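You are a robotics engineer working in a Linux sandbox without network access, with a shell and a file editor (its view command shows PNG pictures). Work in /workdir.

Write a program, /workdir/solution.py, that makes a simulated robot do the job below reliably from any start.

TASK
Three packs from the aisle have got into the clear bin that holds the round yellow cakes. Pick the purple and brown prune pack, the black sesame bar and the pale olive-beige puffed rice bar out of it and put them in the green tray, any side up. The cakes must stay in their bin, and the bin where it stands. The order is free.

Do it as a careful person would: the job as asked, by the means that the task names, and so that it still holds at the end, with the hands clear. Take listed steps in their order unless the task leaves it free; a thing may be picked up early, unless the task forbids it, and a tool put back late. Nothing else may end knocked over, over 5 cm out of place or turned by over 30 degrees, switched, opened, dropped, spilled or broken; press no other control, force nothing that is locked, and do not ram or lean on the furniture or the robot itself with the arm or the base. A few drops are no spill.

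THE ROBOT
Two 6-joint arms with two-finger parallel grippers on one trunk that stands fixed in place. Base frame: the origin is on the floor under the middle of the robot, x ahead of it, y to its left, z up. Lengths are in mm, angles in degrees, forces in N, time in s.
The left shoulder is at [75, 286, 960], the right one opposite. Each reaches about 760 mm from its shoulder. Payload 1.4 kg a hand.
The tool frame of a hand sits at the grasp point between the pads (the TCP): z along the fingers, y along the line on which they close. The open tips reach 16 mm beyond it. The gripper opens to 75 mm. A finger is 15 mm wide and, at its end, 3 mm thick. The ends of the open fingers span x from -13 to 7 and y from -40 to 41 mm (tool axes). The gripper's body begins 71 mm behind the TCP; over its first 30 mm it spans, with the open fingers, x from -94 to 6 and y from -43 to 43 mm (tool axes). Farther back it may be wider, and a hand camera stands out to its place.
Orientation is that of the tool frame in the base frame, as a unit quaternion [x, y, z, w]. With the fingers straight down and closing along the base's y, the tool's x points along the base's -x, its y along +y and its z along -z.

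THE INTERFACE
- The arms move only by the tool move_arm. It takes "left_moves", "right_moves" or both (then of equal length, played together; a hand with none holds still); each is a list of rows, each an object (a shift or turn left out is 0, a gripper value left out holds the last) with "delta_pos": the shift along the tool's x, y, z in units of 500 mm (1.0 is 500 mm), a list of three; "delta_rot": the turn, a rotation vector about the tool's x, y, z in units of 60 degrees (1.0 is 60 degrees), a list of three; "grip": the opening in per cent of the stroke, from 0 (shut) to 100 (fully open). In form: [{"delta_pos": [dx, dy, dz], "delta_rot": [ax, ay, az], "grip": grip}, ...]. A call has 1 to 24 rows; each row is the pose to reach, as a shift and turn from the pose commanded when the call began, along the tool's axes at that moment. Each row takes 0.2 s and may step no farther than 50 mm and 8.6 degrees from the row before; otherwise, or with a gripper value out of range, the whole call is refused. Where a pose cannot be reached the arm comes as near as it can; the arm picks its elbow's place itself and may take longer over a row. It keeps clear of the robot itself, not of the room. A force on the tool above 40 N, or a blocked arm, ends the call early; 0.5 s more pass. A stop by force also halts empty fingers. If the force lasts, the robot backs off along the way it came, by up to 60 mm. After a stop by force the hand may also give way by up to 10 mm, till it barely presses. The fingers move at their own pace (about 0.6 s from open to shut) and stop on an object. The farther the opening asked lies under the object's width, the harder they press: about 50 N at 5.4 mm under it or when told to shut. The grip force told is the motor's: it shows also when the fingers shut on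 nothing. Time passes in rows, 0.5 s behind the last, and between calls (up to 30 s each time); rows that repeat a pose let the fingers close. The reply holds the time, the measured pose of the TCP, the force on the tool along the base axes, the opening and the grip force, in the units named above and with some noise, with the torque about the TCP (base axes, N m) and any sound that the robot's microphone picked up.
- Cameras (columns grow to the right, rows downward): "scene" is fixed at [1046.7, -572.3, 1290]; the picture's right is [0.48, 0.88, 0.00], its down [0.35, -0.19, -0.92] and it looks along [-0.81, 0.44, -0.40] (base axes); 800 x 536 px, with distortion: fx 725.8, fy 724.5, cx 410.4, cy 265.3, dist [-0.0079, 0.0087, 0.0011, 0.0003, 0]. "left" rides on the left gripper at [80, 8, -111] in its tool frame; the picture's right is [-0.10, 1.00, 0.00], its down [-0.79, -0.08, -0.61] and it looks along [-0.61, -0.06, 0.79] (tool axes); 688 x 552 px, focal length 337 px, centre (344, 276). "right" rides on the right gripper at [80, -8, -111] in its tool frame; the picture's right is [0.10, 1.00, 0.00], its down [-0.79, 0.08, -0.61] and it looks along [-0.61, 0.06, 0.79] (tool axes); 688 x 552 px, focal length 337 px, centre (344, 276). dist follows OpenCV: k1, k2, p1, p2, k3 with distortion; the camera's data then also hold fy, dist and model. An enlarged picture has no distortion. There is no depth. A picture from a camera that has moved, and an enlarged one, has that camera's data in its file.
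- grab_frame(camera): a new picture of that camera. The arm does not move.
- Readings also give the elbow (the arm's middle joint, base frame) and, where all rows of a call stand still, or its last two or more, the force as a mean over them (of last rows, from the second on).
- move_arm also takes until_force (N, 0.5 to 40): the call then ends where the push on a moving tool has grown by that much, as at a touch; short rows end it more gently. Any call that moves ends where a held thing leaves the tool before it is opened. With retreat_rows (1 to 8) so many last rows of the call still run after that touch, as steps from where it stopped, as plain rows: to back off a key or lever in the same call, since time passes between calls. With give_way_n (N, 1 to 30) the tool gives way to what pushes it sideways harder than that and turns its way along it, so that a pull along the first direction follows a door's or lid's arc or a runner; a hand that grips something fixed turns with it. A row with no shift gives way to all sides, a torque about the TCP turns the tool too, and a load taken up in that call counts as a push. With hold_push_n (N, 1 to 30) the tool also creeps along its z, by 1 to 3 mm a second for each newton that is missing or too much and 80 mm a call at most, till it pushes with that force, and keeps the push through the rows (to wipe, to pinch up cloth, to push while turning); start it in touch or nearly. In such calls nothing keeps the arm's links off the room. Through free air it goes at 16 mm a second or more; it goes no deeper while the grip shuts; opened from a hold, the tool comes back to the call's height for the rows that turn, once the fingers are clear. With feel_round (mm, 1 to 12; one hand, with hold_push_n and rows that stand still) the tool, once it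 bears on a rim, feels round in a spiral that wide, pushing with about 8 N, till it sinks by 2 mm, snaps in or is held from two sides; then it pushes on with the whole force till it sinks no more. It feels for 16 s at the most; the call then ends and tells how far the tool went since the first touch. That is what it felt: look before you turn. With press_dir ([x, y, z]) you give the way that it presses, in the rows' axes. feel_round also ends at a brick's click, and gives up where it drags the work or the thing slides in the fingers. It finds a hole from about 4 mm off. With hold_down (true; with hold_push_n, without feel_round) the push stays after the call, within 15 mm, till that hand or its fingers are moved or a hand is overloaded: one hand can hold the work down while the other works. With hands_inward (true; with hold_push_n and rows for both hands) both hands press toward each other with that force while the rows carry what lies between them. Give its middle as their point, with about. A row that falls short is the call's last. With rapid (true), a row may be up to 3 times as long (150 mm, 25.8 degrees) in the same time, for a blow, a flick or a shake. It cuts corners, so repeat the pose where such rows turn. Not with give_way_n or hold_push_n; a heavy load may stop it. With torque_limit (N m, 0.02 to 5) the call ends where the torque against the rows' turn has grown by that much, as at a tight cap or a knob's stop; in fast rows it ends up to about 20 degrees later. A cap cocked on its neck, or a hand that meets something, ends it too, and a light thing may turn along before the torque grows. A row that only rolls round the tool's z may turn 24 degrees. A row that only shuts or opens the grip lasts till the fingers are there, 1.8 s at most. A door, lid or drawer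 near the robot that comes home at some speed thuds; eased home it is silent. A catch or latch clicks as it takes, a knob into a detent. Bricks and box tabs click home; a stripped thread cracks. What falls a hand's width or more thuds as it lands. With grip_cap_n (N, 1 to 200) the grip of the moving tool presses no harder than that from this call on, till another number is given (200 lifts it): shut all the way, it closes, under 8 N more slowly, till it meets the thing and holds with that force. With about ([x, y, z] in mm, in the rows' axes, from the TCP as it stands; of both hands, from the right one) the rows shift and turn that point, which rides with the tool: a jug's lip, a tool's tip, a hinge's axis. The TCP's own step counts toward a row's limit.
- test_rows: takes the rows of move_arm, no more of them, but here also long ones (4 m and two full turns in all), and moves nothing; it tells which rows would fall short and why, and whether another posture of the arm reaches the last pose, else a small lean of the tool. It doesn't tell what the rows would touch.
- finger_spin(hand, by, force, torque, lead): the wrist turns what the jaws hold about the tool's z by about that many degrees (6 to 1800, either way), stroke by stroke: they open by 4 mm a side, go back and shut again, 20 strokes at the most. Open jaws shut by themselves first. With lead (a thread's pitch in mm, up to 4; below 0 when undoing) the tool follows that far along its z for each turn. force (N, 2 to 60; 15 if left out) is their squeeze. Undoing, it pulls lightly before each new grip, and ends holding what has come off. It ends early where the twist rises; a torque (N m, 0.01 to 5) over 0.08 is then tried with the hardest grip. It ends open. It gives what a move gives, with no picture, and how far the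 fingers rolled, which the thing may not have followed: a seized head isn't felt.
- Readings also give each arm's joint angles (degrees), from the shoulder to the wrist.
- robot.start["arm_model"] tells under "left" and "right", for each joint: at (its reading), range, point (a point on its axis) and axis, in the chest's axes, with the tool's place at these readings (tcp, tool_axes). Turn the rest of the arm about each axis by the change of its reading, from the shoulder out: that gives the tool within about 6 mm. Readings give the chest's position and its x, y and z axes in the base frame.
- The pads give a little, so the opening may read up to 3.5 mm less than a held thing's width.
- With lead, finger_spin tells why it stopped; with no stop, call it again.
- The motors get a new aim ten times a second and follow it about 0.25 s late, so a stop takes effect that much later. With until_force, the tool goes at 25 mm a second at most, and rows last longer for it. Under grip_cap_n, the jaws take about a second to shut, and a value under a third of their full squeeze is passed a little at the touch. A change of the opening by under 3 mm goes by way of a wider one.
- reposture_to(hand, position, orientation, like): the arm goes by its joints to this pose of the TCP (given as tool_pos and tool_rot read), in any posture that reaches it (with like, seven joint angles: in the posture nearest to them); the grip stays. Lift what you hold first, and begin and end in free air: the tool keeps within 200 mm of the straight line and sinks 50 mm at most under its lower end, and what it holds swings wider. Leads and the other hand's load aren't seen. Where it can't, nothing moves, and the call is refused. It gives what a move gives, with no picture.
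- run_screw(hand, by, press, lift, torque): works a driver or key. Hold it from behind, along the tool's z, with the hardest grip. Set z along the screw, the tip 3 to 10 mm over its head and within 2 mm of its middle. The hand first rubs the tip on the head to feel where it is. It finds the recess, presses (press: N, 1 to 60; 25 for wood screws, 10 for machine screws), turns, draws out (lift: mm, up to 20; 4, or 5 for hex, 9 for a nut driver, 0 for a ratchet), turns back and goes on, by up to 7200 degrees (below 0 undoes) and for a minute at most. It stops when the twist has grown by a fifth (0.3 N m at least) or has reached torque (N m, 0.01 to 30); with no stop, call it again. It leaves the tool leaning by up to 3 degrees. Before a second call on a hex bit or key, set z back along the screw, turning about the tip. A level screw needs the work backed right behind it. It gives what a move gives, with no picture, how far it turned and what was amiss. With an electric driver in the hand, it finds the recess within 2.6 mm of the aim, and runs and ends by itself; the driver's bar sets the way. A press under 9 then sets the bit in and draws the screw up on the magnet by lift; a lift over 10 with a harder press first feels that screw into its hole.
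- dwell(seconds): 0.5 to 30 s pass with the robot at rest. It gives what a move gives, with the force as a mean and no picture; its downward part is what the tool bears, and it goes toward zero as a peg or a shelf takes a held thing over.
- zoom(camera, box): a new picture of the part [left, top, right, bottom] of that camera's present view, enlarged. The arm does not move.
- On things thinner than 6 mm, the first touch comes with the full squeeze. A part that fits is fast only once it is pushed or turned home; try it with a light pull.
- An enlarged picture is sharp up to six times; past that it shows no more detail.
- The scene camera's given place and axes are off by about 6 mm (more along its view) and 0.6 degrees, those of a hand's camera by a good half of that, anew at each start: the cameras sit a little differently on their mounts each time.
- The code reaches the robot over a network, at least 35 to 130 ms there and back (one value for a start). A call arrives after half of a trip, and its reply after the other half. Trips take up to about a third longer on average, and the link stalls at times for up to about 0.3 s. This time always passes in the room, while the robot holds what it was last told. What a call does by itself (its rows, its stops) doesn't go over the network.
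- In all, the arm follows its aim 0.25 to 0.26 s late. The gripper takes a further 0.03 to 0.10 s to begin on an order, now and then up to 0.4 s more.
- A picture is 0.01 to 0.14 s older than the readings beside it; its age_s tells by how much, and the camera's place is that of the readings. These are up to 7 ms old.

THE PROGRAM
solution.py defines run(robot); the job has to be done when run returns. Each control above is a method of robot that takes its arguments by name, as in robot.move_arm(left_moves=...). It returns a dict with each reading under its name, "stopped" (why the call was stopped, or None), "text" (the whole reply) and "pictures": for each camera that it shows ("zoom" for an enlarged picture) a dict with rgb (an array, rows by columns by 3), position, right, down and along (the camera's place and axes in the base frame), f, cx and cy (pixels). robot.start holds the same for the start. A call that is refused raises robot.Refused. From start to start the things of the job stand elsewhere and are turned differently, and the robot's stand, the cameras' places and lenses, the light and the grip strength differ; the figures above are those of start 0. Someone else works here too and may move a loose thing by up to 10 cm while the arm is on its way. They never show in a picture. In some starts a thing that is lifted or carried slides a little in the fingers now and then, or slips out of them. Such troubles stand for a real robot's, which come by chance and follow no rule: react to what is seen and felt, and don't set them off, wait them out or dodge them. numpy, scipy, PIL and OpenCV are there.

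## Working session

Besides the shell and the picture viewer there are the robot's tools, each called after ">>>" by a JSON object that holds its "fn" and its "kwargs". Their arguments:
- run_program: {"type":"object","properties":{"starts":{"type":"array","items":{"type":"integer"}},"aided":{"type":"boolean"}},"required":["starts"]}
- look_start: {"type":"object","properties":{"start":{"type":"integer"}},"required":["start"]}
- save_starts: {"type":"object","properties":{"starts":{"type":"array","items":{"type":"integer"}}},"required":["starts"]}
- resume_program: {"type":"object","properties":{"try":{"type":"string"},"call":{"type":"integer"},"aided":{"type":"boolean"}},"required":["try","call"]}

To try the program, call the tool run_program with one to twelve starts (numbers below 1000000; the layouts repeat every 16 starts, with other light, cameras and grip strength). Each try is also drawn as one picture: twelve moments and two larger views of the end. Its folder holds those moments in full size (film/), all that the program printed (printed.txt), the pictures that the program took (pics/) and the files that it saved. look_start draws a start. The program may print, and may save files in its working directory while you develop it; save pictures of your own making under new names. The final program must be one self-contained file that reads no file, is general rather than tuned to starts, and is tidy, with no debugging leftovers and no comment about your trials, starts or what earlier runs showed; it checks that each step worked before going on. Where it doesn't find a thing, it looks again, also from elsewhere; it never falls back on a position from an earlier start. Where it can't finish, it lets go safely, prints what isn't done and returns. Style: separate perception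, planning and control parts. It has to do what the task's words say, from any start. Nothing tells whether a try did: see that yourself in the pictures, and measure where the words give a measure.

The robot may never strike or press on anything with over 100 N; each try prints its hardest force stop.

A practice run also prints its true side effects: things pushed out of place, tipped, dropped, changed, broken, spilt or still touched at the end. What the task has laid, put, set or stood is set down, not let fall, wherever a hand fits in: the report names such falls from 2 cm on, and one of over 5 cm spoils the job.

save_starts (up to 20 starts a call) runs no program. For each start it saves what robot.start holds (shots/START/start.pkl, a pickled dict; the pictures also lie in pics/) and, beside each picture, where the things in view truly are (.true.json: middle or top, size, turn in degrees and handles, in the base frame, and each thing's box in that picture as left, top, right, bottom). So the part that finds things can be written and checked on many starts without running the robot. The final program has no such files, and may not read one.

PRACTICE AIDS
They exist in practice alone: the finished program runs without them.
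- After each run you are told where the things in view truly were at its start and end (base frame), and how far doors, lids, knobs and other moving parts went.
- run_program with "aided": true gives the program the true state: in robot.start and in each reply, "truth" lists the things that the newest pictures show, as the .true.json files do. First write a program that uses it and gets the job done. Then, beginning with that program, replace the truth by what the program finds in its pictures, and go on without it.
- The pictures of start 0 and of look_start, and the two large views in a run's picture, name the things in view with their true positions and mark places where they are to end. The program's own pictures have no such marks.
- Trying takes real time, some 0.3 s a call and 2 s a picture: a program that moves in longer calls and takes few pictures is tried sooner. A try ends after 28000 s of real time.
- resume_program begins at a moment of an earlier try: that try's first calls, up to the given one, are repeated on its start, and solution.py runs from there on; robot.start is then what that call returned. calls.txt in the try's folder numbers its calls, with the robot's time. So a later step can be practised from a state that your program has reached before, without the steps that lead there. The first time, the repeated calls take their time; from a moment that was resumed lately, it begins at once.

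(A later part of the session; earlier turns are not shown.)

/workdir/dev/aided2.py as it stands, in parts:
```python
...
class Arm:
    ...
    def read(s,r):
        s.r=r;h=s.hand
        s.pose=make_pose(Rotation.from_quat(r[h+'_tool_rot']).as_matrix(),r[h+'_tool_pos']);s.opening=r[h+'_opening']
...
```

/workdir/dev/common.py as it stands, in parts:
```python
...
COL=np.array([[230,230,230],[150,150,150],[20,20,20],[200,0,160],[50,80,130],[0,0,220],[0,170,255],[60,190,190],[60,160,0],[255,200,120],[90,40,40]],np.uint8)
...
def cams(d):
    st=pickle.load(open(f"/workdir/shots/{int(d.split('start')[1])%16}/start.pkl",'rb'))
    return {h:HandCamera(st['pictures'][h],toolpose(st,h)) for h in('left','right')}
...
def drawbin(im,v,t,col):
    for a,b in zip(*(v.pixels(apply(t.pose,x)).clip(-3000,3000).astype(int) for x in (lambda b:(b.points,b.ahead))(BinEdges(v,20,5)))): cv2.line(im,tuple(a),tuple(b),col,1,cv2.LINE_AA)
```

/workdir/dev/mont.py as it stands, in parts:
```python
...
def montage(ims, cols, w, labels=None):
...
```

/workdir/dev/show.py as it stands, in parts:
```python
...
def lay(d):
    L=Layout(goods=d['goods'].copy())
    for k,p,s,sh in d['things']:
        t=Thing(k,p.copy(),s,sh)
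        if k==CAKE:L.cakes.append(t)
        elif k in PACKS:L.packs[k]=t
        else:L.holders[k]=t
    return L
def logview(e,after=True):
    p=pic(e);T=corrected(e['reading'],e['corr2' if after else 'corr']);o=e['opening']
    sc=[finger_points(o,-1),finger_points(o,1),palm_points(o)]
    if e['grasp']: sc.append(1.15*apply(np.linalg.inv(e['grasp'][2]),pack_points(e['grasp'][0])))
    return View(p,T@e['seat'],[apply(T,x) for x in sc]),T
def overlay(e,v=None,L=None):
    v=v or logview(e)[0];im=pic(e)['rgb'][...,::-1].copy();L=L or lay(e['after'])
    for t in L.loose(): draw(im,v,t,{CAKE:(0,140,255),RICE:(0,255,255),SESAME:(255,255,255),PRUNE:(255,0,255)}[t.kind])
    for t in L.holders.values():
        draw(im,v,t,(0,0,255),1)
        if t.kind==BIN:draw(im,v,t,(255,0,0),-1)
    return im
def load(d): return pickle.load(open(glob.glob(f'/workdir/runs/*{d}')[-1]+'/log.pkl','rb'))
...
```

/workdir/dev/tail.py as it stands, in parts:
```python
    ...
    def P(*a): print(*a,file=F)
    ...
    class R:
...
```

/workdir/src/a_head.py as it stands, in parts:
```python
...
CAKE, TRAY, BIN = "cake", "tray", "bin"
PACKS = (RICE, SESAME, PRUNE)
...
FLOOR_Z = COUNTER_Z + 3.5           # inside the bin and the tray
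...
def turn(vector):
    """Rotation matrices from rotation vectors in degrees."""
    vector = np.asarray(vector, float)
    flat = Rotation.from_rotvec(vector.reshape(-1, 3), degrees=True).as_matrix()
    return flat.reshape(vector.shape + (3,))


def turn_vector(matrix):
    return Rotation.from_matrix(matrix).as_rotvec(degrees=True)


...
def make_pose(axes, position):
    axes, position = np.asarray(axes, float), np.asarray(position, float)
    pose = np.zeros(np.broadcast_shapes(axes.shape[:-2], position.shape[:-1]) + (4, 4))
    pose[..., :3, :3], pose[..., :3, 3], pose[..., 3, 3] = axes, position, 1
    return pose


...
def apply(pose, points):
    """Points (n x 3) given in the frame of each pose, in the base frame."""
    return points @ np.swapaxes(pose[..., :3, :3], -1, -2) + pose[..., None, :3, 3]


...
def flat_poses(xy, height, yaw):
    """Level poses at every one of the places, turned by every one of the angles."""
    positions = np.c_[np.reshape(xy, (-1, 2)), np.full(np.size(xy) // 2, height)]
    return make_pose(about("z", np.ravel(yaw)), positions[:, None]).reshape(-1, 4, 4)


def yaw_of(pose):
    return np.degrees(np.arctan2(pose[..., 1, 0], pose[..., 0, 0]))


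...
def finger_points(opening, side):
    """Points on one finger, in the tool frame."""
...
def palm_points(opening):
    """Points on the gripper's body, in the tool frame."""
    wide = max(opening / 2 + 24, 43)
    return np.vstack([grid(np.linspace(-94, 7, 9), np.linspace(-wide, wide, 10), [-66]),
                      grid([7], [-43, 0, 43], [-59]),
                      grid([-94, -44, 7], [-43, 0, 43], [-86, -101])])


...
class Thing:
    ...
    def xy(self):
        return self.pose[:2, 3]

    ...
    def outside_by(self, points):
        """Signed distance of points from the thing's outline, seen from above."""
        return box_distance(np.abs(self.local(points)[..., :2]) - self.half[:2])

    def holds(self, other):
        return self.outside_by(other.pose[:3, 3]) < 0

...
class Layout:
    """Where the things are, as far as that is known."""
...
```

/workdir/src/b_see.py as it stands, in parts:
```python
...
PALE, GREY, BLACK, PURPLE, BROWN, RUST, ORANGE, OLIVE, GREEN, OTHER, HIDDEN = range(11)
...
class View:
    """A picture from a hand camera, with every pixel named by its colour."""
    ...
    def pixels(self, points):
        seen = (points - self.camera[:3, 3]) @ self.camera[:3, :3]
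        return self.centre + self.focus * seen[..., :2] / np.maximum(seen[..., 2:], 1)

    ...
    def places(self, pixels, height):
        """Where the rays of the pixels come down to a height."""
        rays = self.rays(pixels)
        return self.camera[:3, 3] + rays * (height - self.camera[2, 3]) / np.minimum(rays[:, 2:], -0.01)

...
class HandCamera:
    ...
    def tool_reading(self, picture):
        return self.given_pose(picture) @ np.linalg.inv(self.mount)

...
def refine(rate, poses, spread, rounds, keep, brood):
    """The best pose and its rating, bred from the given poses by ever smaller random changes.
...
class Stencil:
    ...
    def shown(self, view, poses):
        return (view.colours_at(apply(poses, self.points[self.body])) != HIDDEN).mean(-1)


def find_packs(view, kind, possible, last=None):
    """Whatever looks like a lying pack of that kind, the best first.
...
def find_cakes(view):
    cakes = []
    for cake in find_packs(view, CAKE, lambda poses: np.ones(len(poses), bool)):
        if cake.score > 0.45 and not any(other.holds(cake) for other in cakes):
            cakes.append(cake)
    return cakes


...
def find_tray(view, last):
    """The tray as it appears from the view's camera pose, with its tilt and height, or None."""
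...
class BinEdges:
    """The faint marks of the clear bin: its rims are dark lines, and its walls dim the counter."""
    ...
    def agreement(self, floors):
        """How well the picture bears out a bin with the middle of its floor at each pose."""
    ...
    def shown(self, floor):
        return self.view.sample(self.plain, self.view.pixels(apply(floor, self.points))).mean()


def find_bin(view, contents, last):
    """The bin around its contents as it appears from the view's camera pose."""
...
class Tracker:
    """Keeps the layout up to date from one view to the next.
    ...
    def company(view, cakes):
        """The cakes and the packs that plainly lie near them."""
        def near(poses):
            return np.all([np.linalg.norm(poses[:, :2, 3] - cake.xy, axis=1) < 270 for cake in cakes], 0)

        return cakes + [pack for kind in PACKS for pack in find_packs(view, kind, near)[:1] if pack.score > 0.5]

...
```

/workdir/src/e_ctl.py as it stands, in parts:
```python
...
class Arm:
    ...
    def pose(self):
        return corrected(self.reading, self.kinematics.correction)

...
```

View /workdir/pics/m.jpg

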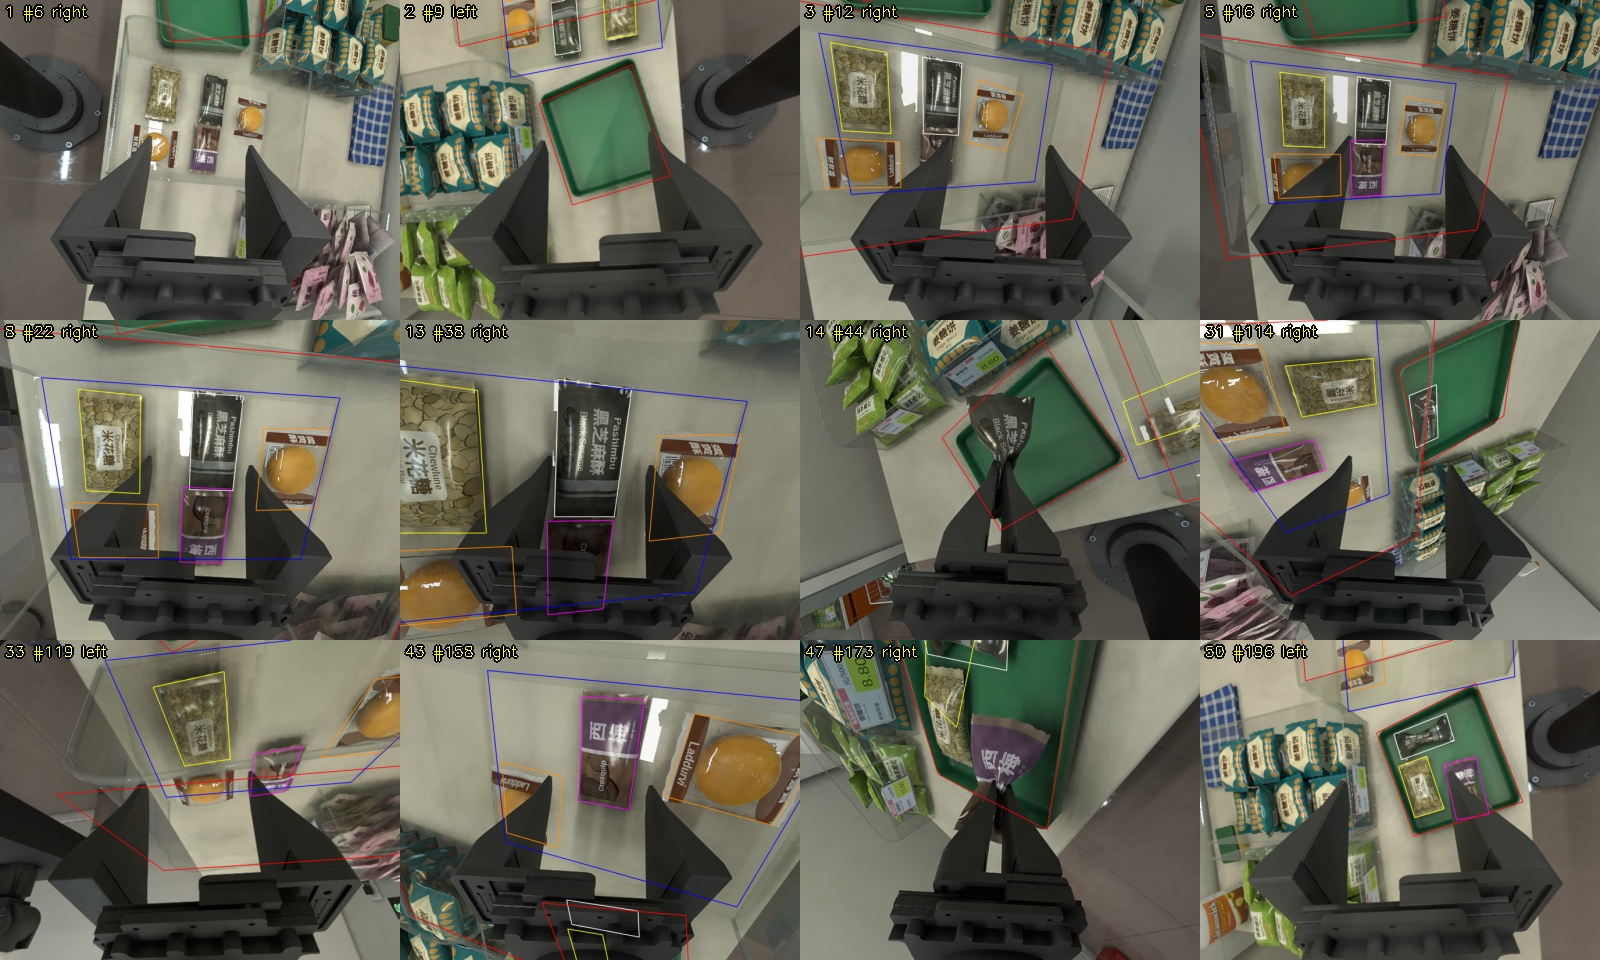

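```bash
cd /workdir && export OMP_NUM_THREADS=1 OPENBLAS_NUM_THREADS=1 && cat > dev/t1.py <<'E'
__name__='x';exec(open('dev/show.py').read())
LOG,st=load('010_start6');ims=[]
for i in (1,3,30):
    e=LOG[i];v,T=logview(e,False);L=lay(e['before']);cakes=find_cakes(v);last=L.holders.get(BIN)
    cont=Tracker.company(v,cakes)
    b=find_bin(v,cont,last);print(i,[(c.kind,c.xy,round(c.score,2)) for c in cont],b.pose[:3,3],turn_vector(b.pose[:3,:3]),b.score,b.shown)
    ims+=[overlay(e,v,Layout(holders={BIN:b},cakes=cont))]
    g=np.log(v.rgb[...,0]);g=cv2.GaussianBlur(g,(0,0),1)-cv2.GaussianBlur(g,(0,0),8);ims.append(cv2.cvtColor(np.uint8(np.clip(128+g*1500,0,255)),8))
e=LOG[14];v,T=logview(e,False);L=lay(e['before']);t=find_tray(v,L.holders[TRAY]);print(t)
ims+=[overlay(e,v,Layout(holders={TRAY:t})),COL[v.colours]]
cv2.imwrite('pics/m.jpg',montage(ims,4,480))
E
python3 dev/t1.py
```

```text
1 [('cake', array([624.6 , -91.98]), np.float64(0.6)), ('cake', array([ 435.03, -169.71]), np.float64(0.46)), ('puffed rice bar', array([446.58, -65.54]), np.float64(0.63)), ('sesame bar', array([543.14, -66.53]), np.float64(0.56)), ('prune pack', array([ 537.96, -157.35]), np.float64(0.51))] [ 506.39 -105.99  872.93] [ 1.95  1.66 -3.25] 0.37255343122453227 0.6586345381526104
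3 [('cake', array([ 429.02, -171.18]), np.float64(0.9)), ('cake', array([617.25, -93.79]), np.float64(0.49)), ('puffed rice bar', array([440.69, -71.22]), np.float64(0.67)), ('sesame bar', array([539.85, -71.13]), np.float64(0.57))] [ 537.34 -103.14  884.  ] [-1.14  1.88 -3.57] 0.5247436389327049 0.4979919678714859Traceback (most recent call last):
  File "/workdir/dev/t1.py", line 5, in <module>
    cont=Tracker.company(v,cakes)
  File "<string>", line 494, in company
  File "<string>", line 252, in find_packs
IndexError: invalid index to scalar variable.
```

View /workdir/pics/m.jpg

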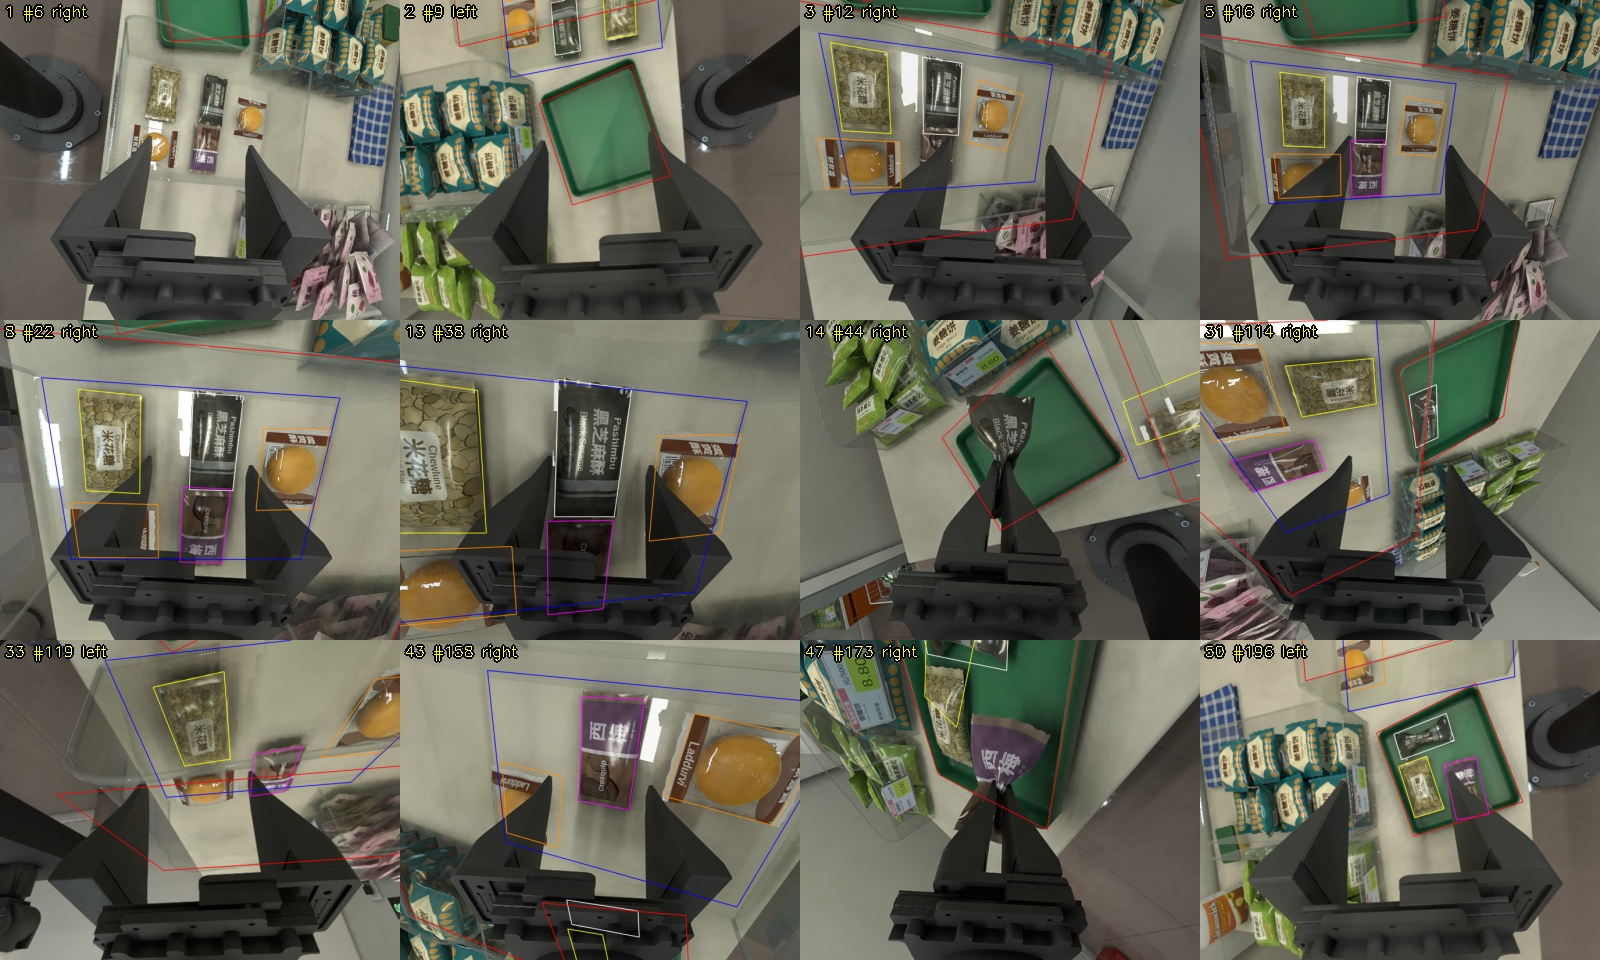

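```bash
cd /workdir && export OMP_NUM_THREADS=1 OPENBLAS_NUM_THREADS=1 && sed -i 's/(1,3,30)/(1,3,31)/' dev/t1.py && python3 dev/t1.py
```

```text
1 [('cake', array([624.6 , -91.98]), np.float64(0.6)), ('cake', array([ 435.03, -169.71]), np.float64(0.46)), ('puffed rice bar', array([446.58, -65.54]), np.float64(0.63)), ('sesame bar', array([543.14, -66.53]), np.float64(0.56)), ('prune pack', array([ 537.96, -157.35]), np.float64(0.51))] [ 506.39 -105.99  872.93] [ 1.95  1.66 -3.25] 0.37255343122453227 0.6586345381526104
3 [('cake', array([ 429.02, -171.18]), np.float64(0.9)), ('cake', array([617.25, -93.79]), np.float64(0.49)), ('puffed rice bar', array([440.69, -71.22]), np.float64(0.67)), ('sesame bar', array([539.85, -71.13]), np.float64(0.57))] [ 537.34 -103.14  884.  ] [-1.14  1.88 -3.57] 0.5247436389327049 0.4979919678714859
31 [('cake', array([ 444.8 , -169.99]), np.float64(0.92)), ('puffed rice bar', array([455.14, -64.96]), np.float64(0.72)), ('prune pack', array([ 540.93, -163.38]), np.float64(0.63))] [ 558.56 -115.94  843.68] [ 0.03  7.24 -2.43] 0.6015361124818975 0.44176706827309237
Thing(kind='tray', pose=array([[  0.17,   0.98,  -0.07, 523.5 ],
       [ -0.98,   0.18,   0.02, 125.25],
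       [  0.03,   0.07,   1.  , 819.41],
       [  0.  ,   0.  ,   0.  ,   1.  ]]), score=np.float64(0.8666666666666667), shown=np.float64(0.5625))
```

View /workdir/pics/m.jpg

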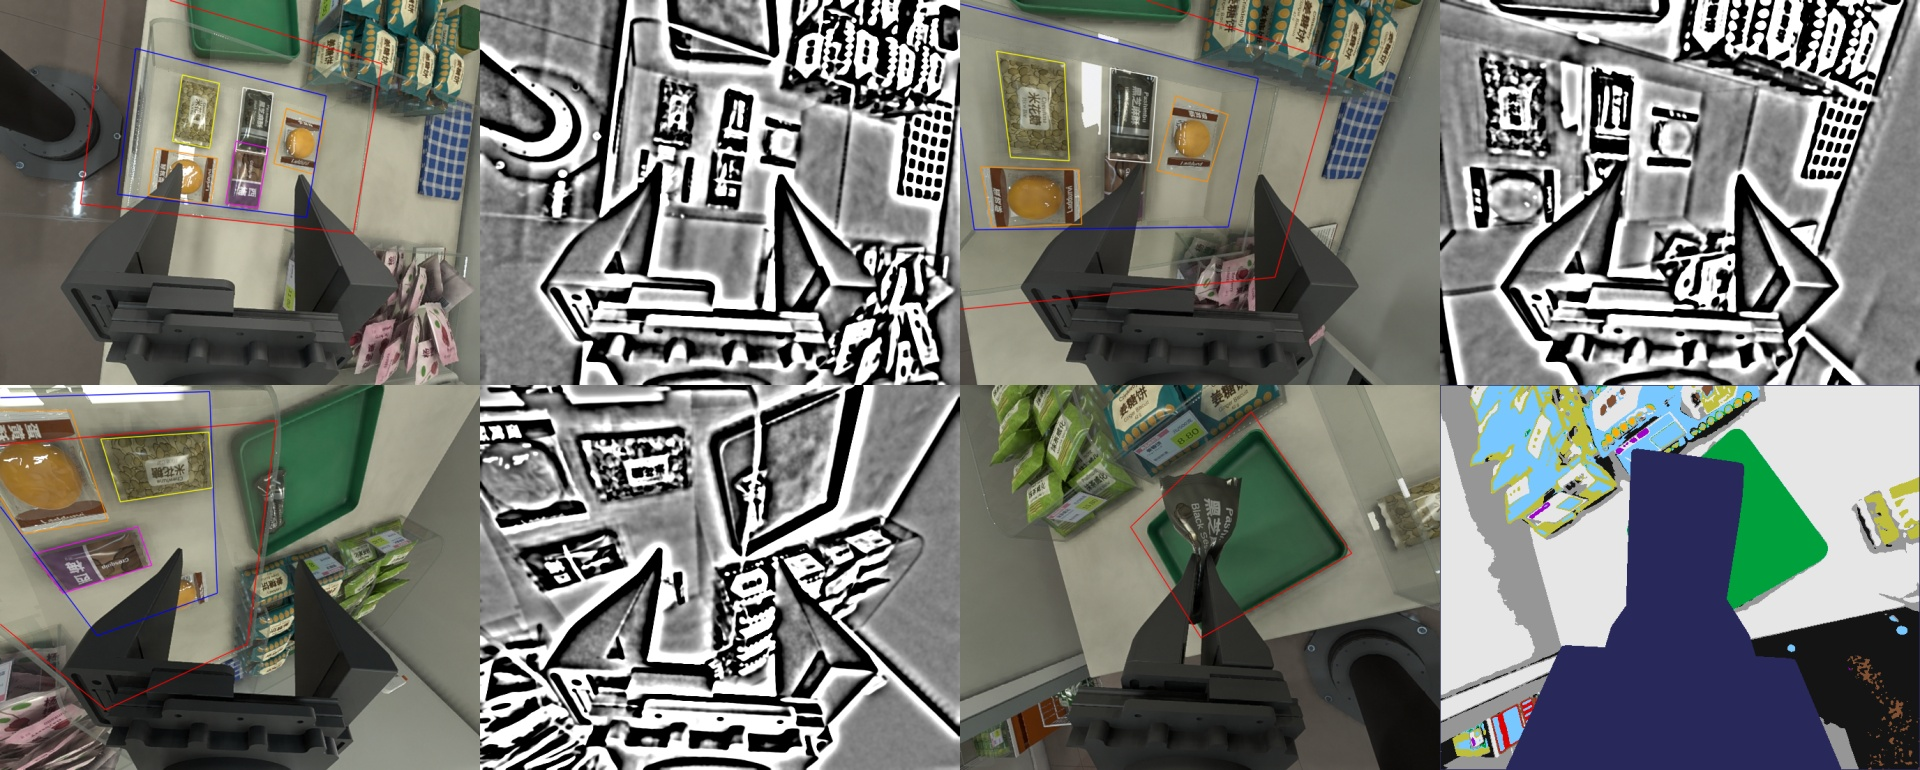

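```bash
cd /workdir && export OMP_NUM_THREADS=1 OPENBLAS_NUM_THREADS=1 && cat > dev/binset.py <<'E'
# views from high over the bin, with the shift of the contents from their true places
__name__='x';exec(open('dev/show.py').read())
out=[]
for d in sorted(glob.glob('runs/0*')):
    try: LOG,st=pickle.load(open(d+'/log.pkl','rb'))
    except: continue
    n=int(d.split('/')[1][:3])
    if n<5: continue
    cs=cams(d) if n<9 else None
    B=None
    for i,e in enumerate(LOG):
        if not e.get('truth'):continue
        T=[t for t in map(thing,e['truth']) if t];B=next((t for t in T if t.kind==BIN),B)
        if n<9:
            if e['tag'][3:] in('lifted','carried','low') or e['cam']=='scene':continue
            tool=cs[e['cam']].tool_reading(pic(e));seat=cs[e['cam']].mount;o=e['read'][e['cam']+'_opening']
        else:
            if e['grasp']:continue
            tool,seat,o=e['reading'],e['seat'],e['opening']
        if B is None or tool[2,3]<975 or B.outside_by(tool[:3,3])>0:continue
        v=View(pic(e),tool@seat,[apply(tool,x) for x in(finger_points(o,-1),finger_points(o,1),palm_points(o))])
        pairs=[]
        for t in T:
            if t.kind in PACKS+(CAKE,) and B.holds(t):
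                f=find_packs(v,t.kind,lambda p:np.linalg.norm(p[:,:2,3]-t.xy,axis=1)<55)
                if f and f[0].score>.4 and f[0].shown>.7:pairs.append((t,f[0]))
        if not pairs:continue
        a,b=np.array([p[0].xy for p in pairs])@[1,1j],np.array([p[1].xy for p in pairs])@[1,1j]
        r=((b-b.mean())*np.conj(a-a.mean())).sum()+2000;r/=(abs(a-a.mean())**2).sum()+2000
        c=b.mean()+r*(B.xy@[1,1j]-a.mean())
        out.append(dict(id=f"{d.split('/')[1]}:{i}",pic=e['pic'],tool=tool,seat=seat,o=o,cont=[(p[1].kind,p[1].pose) for p in pairs],xy=np.array([c.real,c.imag]),yaw=np.angle(r,deg=True),scale=abs(r),true=B.xy))
pickle.dump(out,open('dev/binset.pkl','wb'));print(len(out))
E
python3 dev/binset.py
cat > dev/evalb.py <<'E'
__name__='x';exec(open('dev/show.py').read());__name__='__main__'
from multiprocessing import Pool
S=pickle.load(open('dev/binset.pkl','rb'))
def bview(e): return View(pic(e),e['tool']@e['seat'],[apply(e['tool'],x) for x in(finger_points(e['o'],-1),finger_points(e['o'],1),palm_points(e['o']))])
def work(i):
    e=S[i];v=bview(e);t0=time.time()
    last=None if len(e['cont'])>=5 else Thing(BIN,flat_poses(e['xy']+np.random.default_rng(i).normal(size=2)*12,862.5,e['yaw'])[0])
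    b=find_bin(v,[Thing(*c) for c in e['cont']],last)
    foot=apply(b.pose,np.array([[0,0,-48.]]))[0];xy=v.places(v.pixels(foot[None]),814.5)[0,:2]
    return np.r_[xy-e['xy'],yaw_of(b.pose)-e['yaw'],b.score,b.shown,last is None,time.time()-t0]
if len(sys.argv)>1:
  with Pool(2) as P: R=np.array(P.map(work,range(len(S))))
  d=np.linalg.norm(R[:,:2],axis=1)
  for i in np.flatnonzero(d>12):print(i,S[i]['id'],R[i])
  print('n',len(R),'first',R[:,5].sum(),'pct',np.percentile(d,[50,80,90,95]),'bias',np.median(R[:,:3],0),'score',np.percentile(R[d<10,3],[2,10,50]),'t',R[:,6].mean())
E
time python3 dev/evalb.py 1
```

```text
132
16 006_start4:2 [-22.61  13.2   -3.67   0.59   0.31   0.     0.35]
27 007_start10:2 [16.1   4.94  0.7   0.64  0.37  0.    0.39]
31 007_start10:18 [-1.96 28.71 11.38  0.41  0.47  0.    0.43]
32 007_start10:23 [ 32.37 -10.88   9.06   0.57   0.34   0.     0.42]
34 007_start10:37 [ -8.18 -12.73  -3.65   0.59   0.57   0.     0.43]
63 007_start7:2 [-24.21   7.52  -0.57   0.67   0.49   0.     0.39]
81 007_start9:2 [-11.31  12.76   0.17   0.7    0.36   0.     0.39]
101 009_start3:4 [15.37 -7.76  1.39  0.64  0.46  0.    0.37]
124 010_start6:1 [-14.94  13.54   2.53   0.36   0.65   0.     0.35]
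n 132 first 9.0 pct [ 3.61  6.95  9.46 16.94] bias [-0.9  -0.61 -0.44] score [0.54 0.62 0.7 ] t 0.4694846380840648
real	0m34.087s
user	1m3.281s
sys	0m3.087s
```

```bash
cd /workdir && export OMP_NUM_THREADS=1 OPENBLAS_NUM_THREADS=1 && cat > dev/t2.py <<'E'
exec(open('dev/evalb.py').read())
ims=[]
for i in (16,32,63,124,101,34):
    e=S[i];v=bview(e)
    g=np.log(v.rgb[...,0]);m=np.float32(np.isin(v.colours,(PALE,GREY)));bg=cv2.GaussianBlur(g*m,(0,0),25)/(cv2.GaussianBlur(m,(0,0),25)+1e-3)
    im=cv2.cvtColor(np.uint8(np.clip(128+(g-bg)*700,0,255)),8);ims.append(im)
cv2.imwrite('pics/m.jpg',montage(ims,3,640))
E
python3 dev/t2.py
```

```text
(no output)
```

View /workdir/pics/m.jpg

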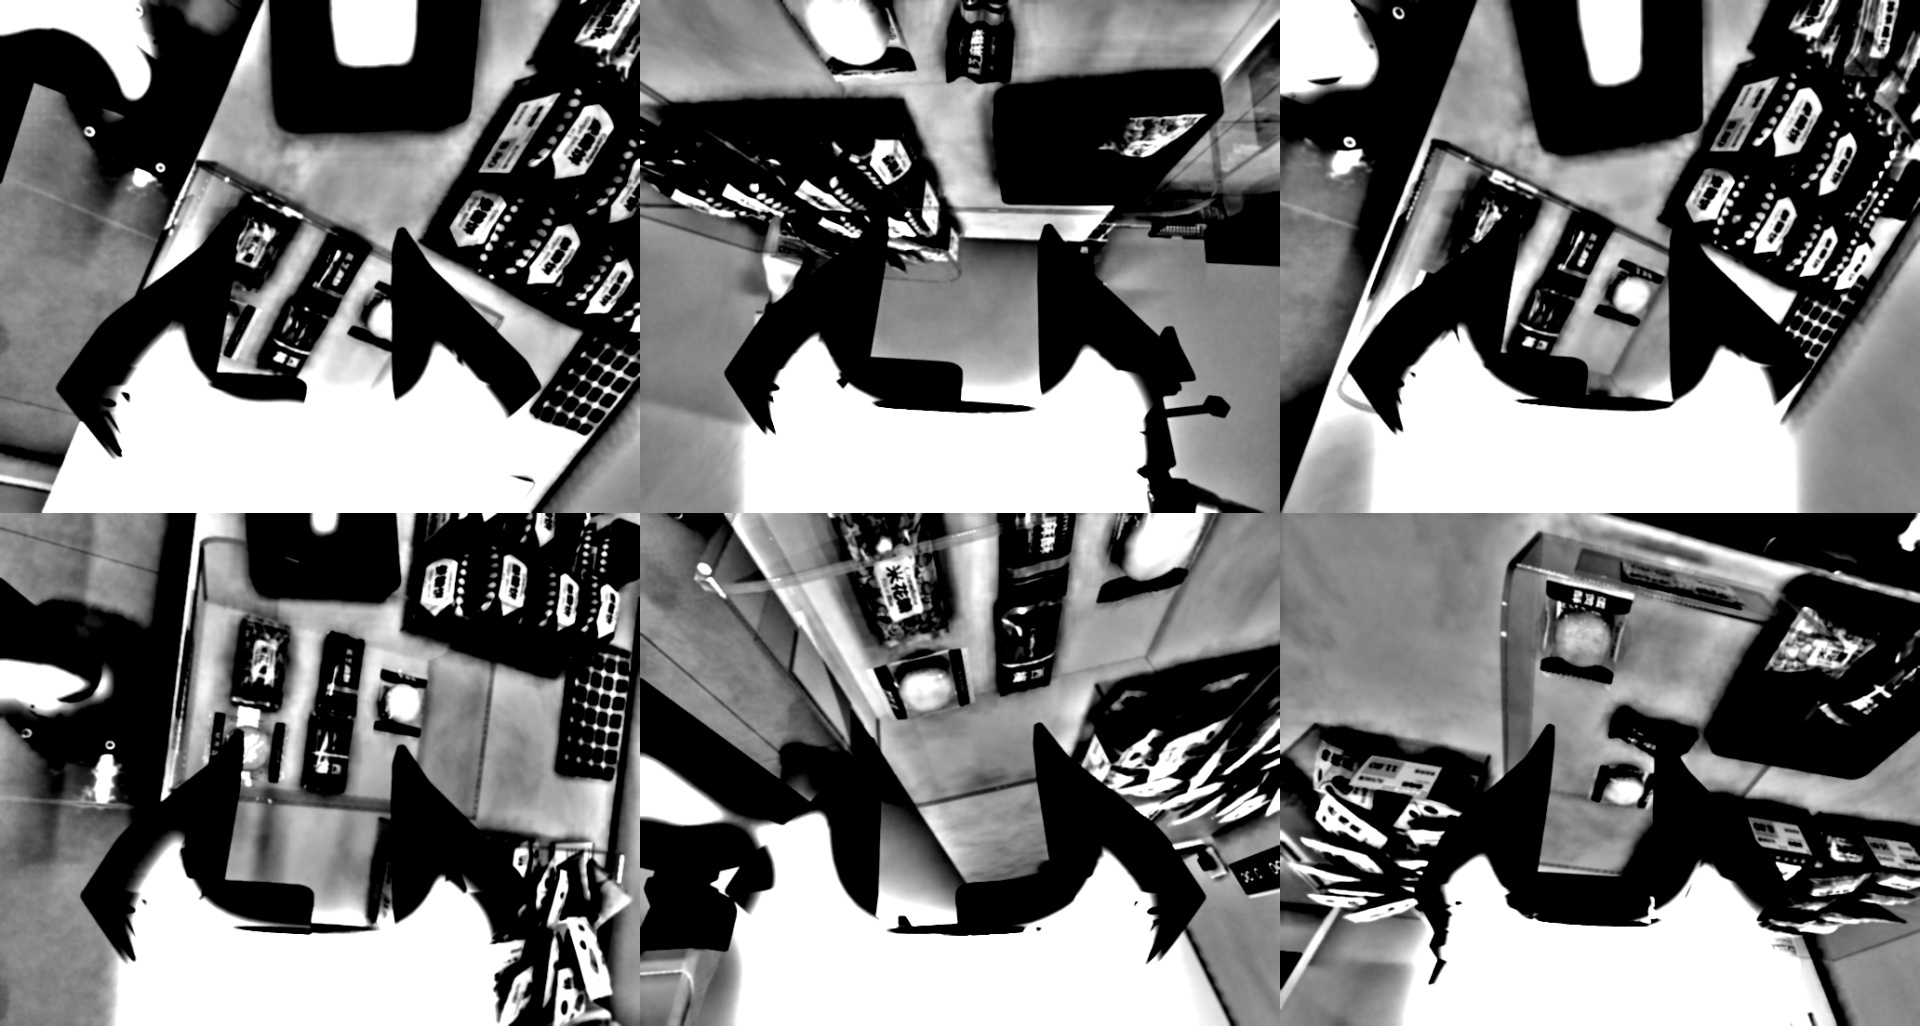

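```bash
cd /workdir && export OMP_NUM_THREADS=1 OPENBLAS_NUM_THREADS=1 && cat > dev/t2.py <<'E'
exec(open('dev/evalb.py').read())
ims=[]
for i in (124,125,34,101):
    e=S[i];v=bview(e);rough,fine=BinEdges(v,22,11),BinEdges(v,8,5)
    rng=np.random.default_rng(0);n=60000
    P=make_pose(turn(rng.normal(size=(n,3))*[4,4,2]+[0,0,e['yaw']]),np.r_[e['xy'],FLOOR_Z]+rng.normal(size=(n,3))*[6,6,15])
    r=np.concatenate([rough.agreement(p) for p in np.array_split(P,30)]);P=P[np.argsort(-r)[:1500]]
    p,s=refine(fine.agreement,P,(4,4,5,2,2,1.2),12,20,200)
    print(e['id'],e['xy'],e['scale'],p[:3,3],turn_vector(p[:3,:3]),s,s/fine.shown(p),'rough',rough.agreement(p),r.max())
    im=pic(e)['rgb'][...,::-1].copy();drawbin(im,v,Thing(BIN,p),(0,0,255));ims.append(im)
cv2.imwrite('pics/m.jpg',montage(ims,2,688))
E
python3 dev/t2.py
```

```text
010_start6:1 [ 524.09 -112.78] 0.9173355191776501 [ 529.14 -110.62  778.64] [ 0.34  4.79 -2.34] 0.36297214 0.598543463163818 rough 0.27220768 0.35649636
010_start6:3 [ 517.07 -118.39] 0.9297077085206239 [ 515.81 -120.21  774.89] [-1.75  8.85 -3.03] 0.3768788 0.6093689656102812 rough 0.2832722 0.3797735
007_start10:37 [560.58 -64.45] 0.9744147187979554 [565.84 -69.64 774.26] [3.04 3.17 3.65] 0.34173888 0.5868481451067431 rough 0.31733608 0.34837833
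009_start3:4 [ 506.09 -160.39] 1.0 [ 511.2  -146.39  832.6 ] [ 1.62 -2.73  1.12] 0.29167208 0.6260892078280449 rough 0.3111077 0.29939938
```

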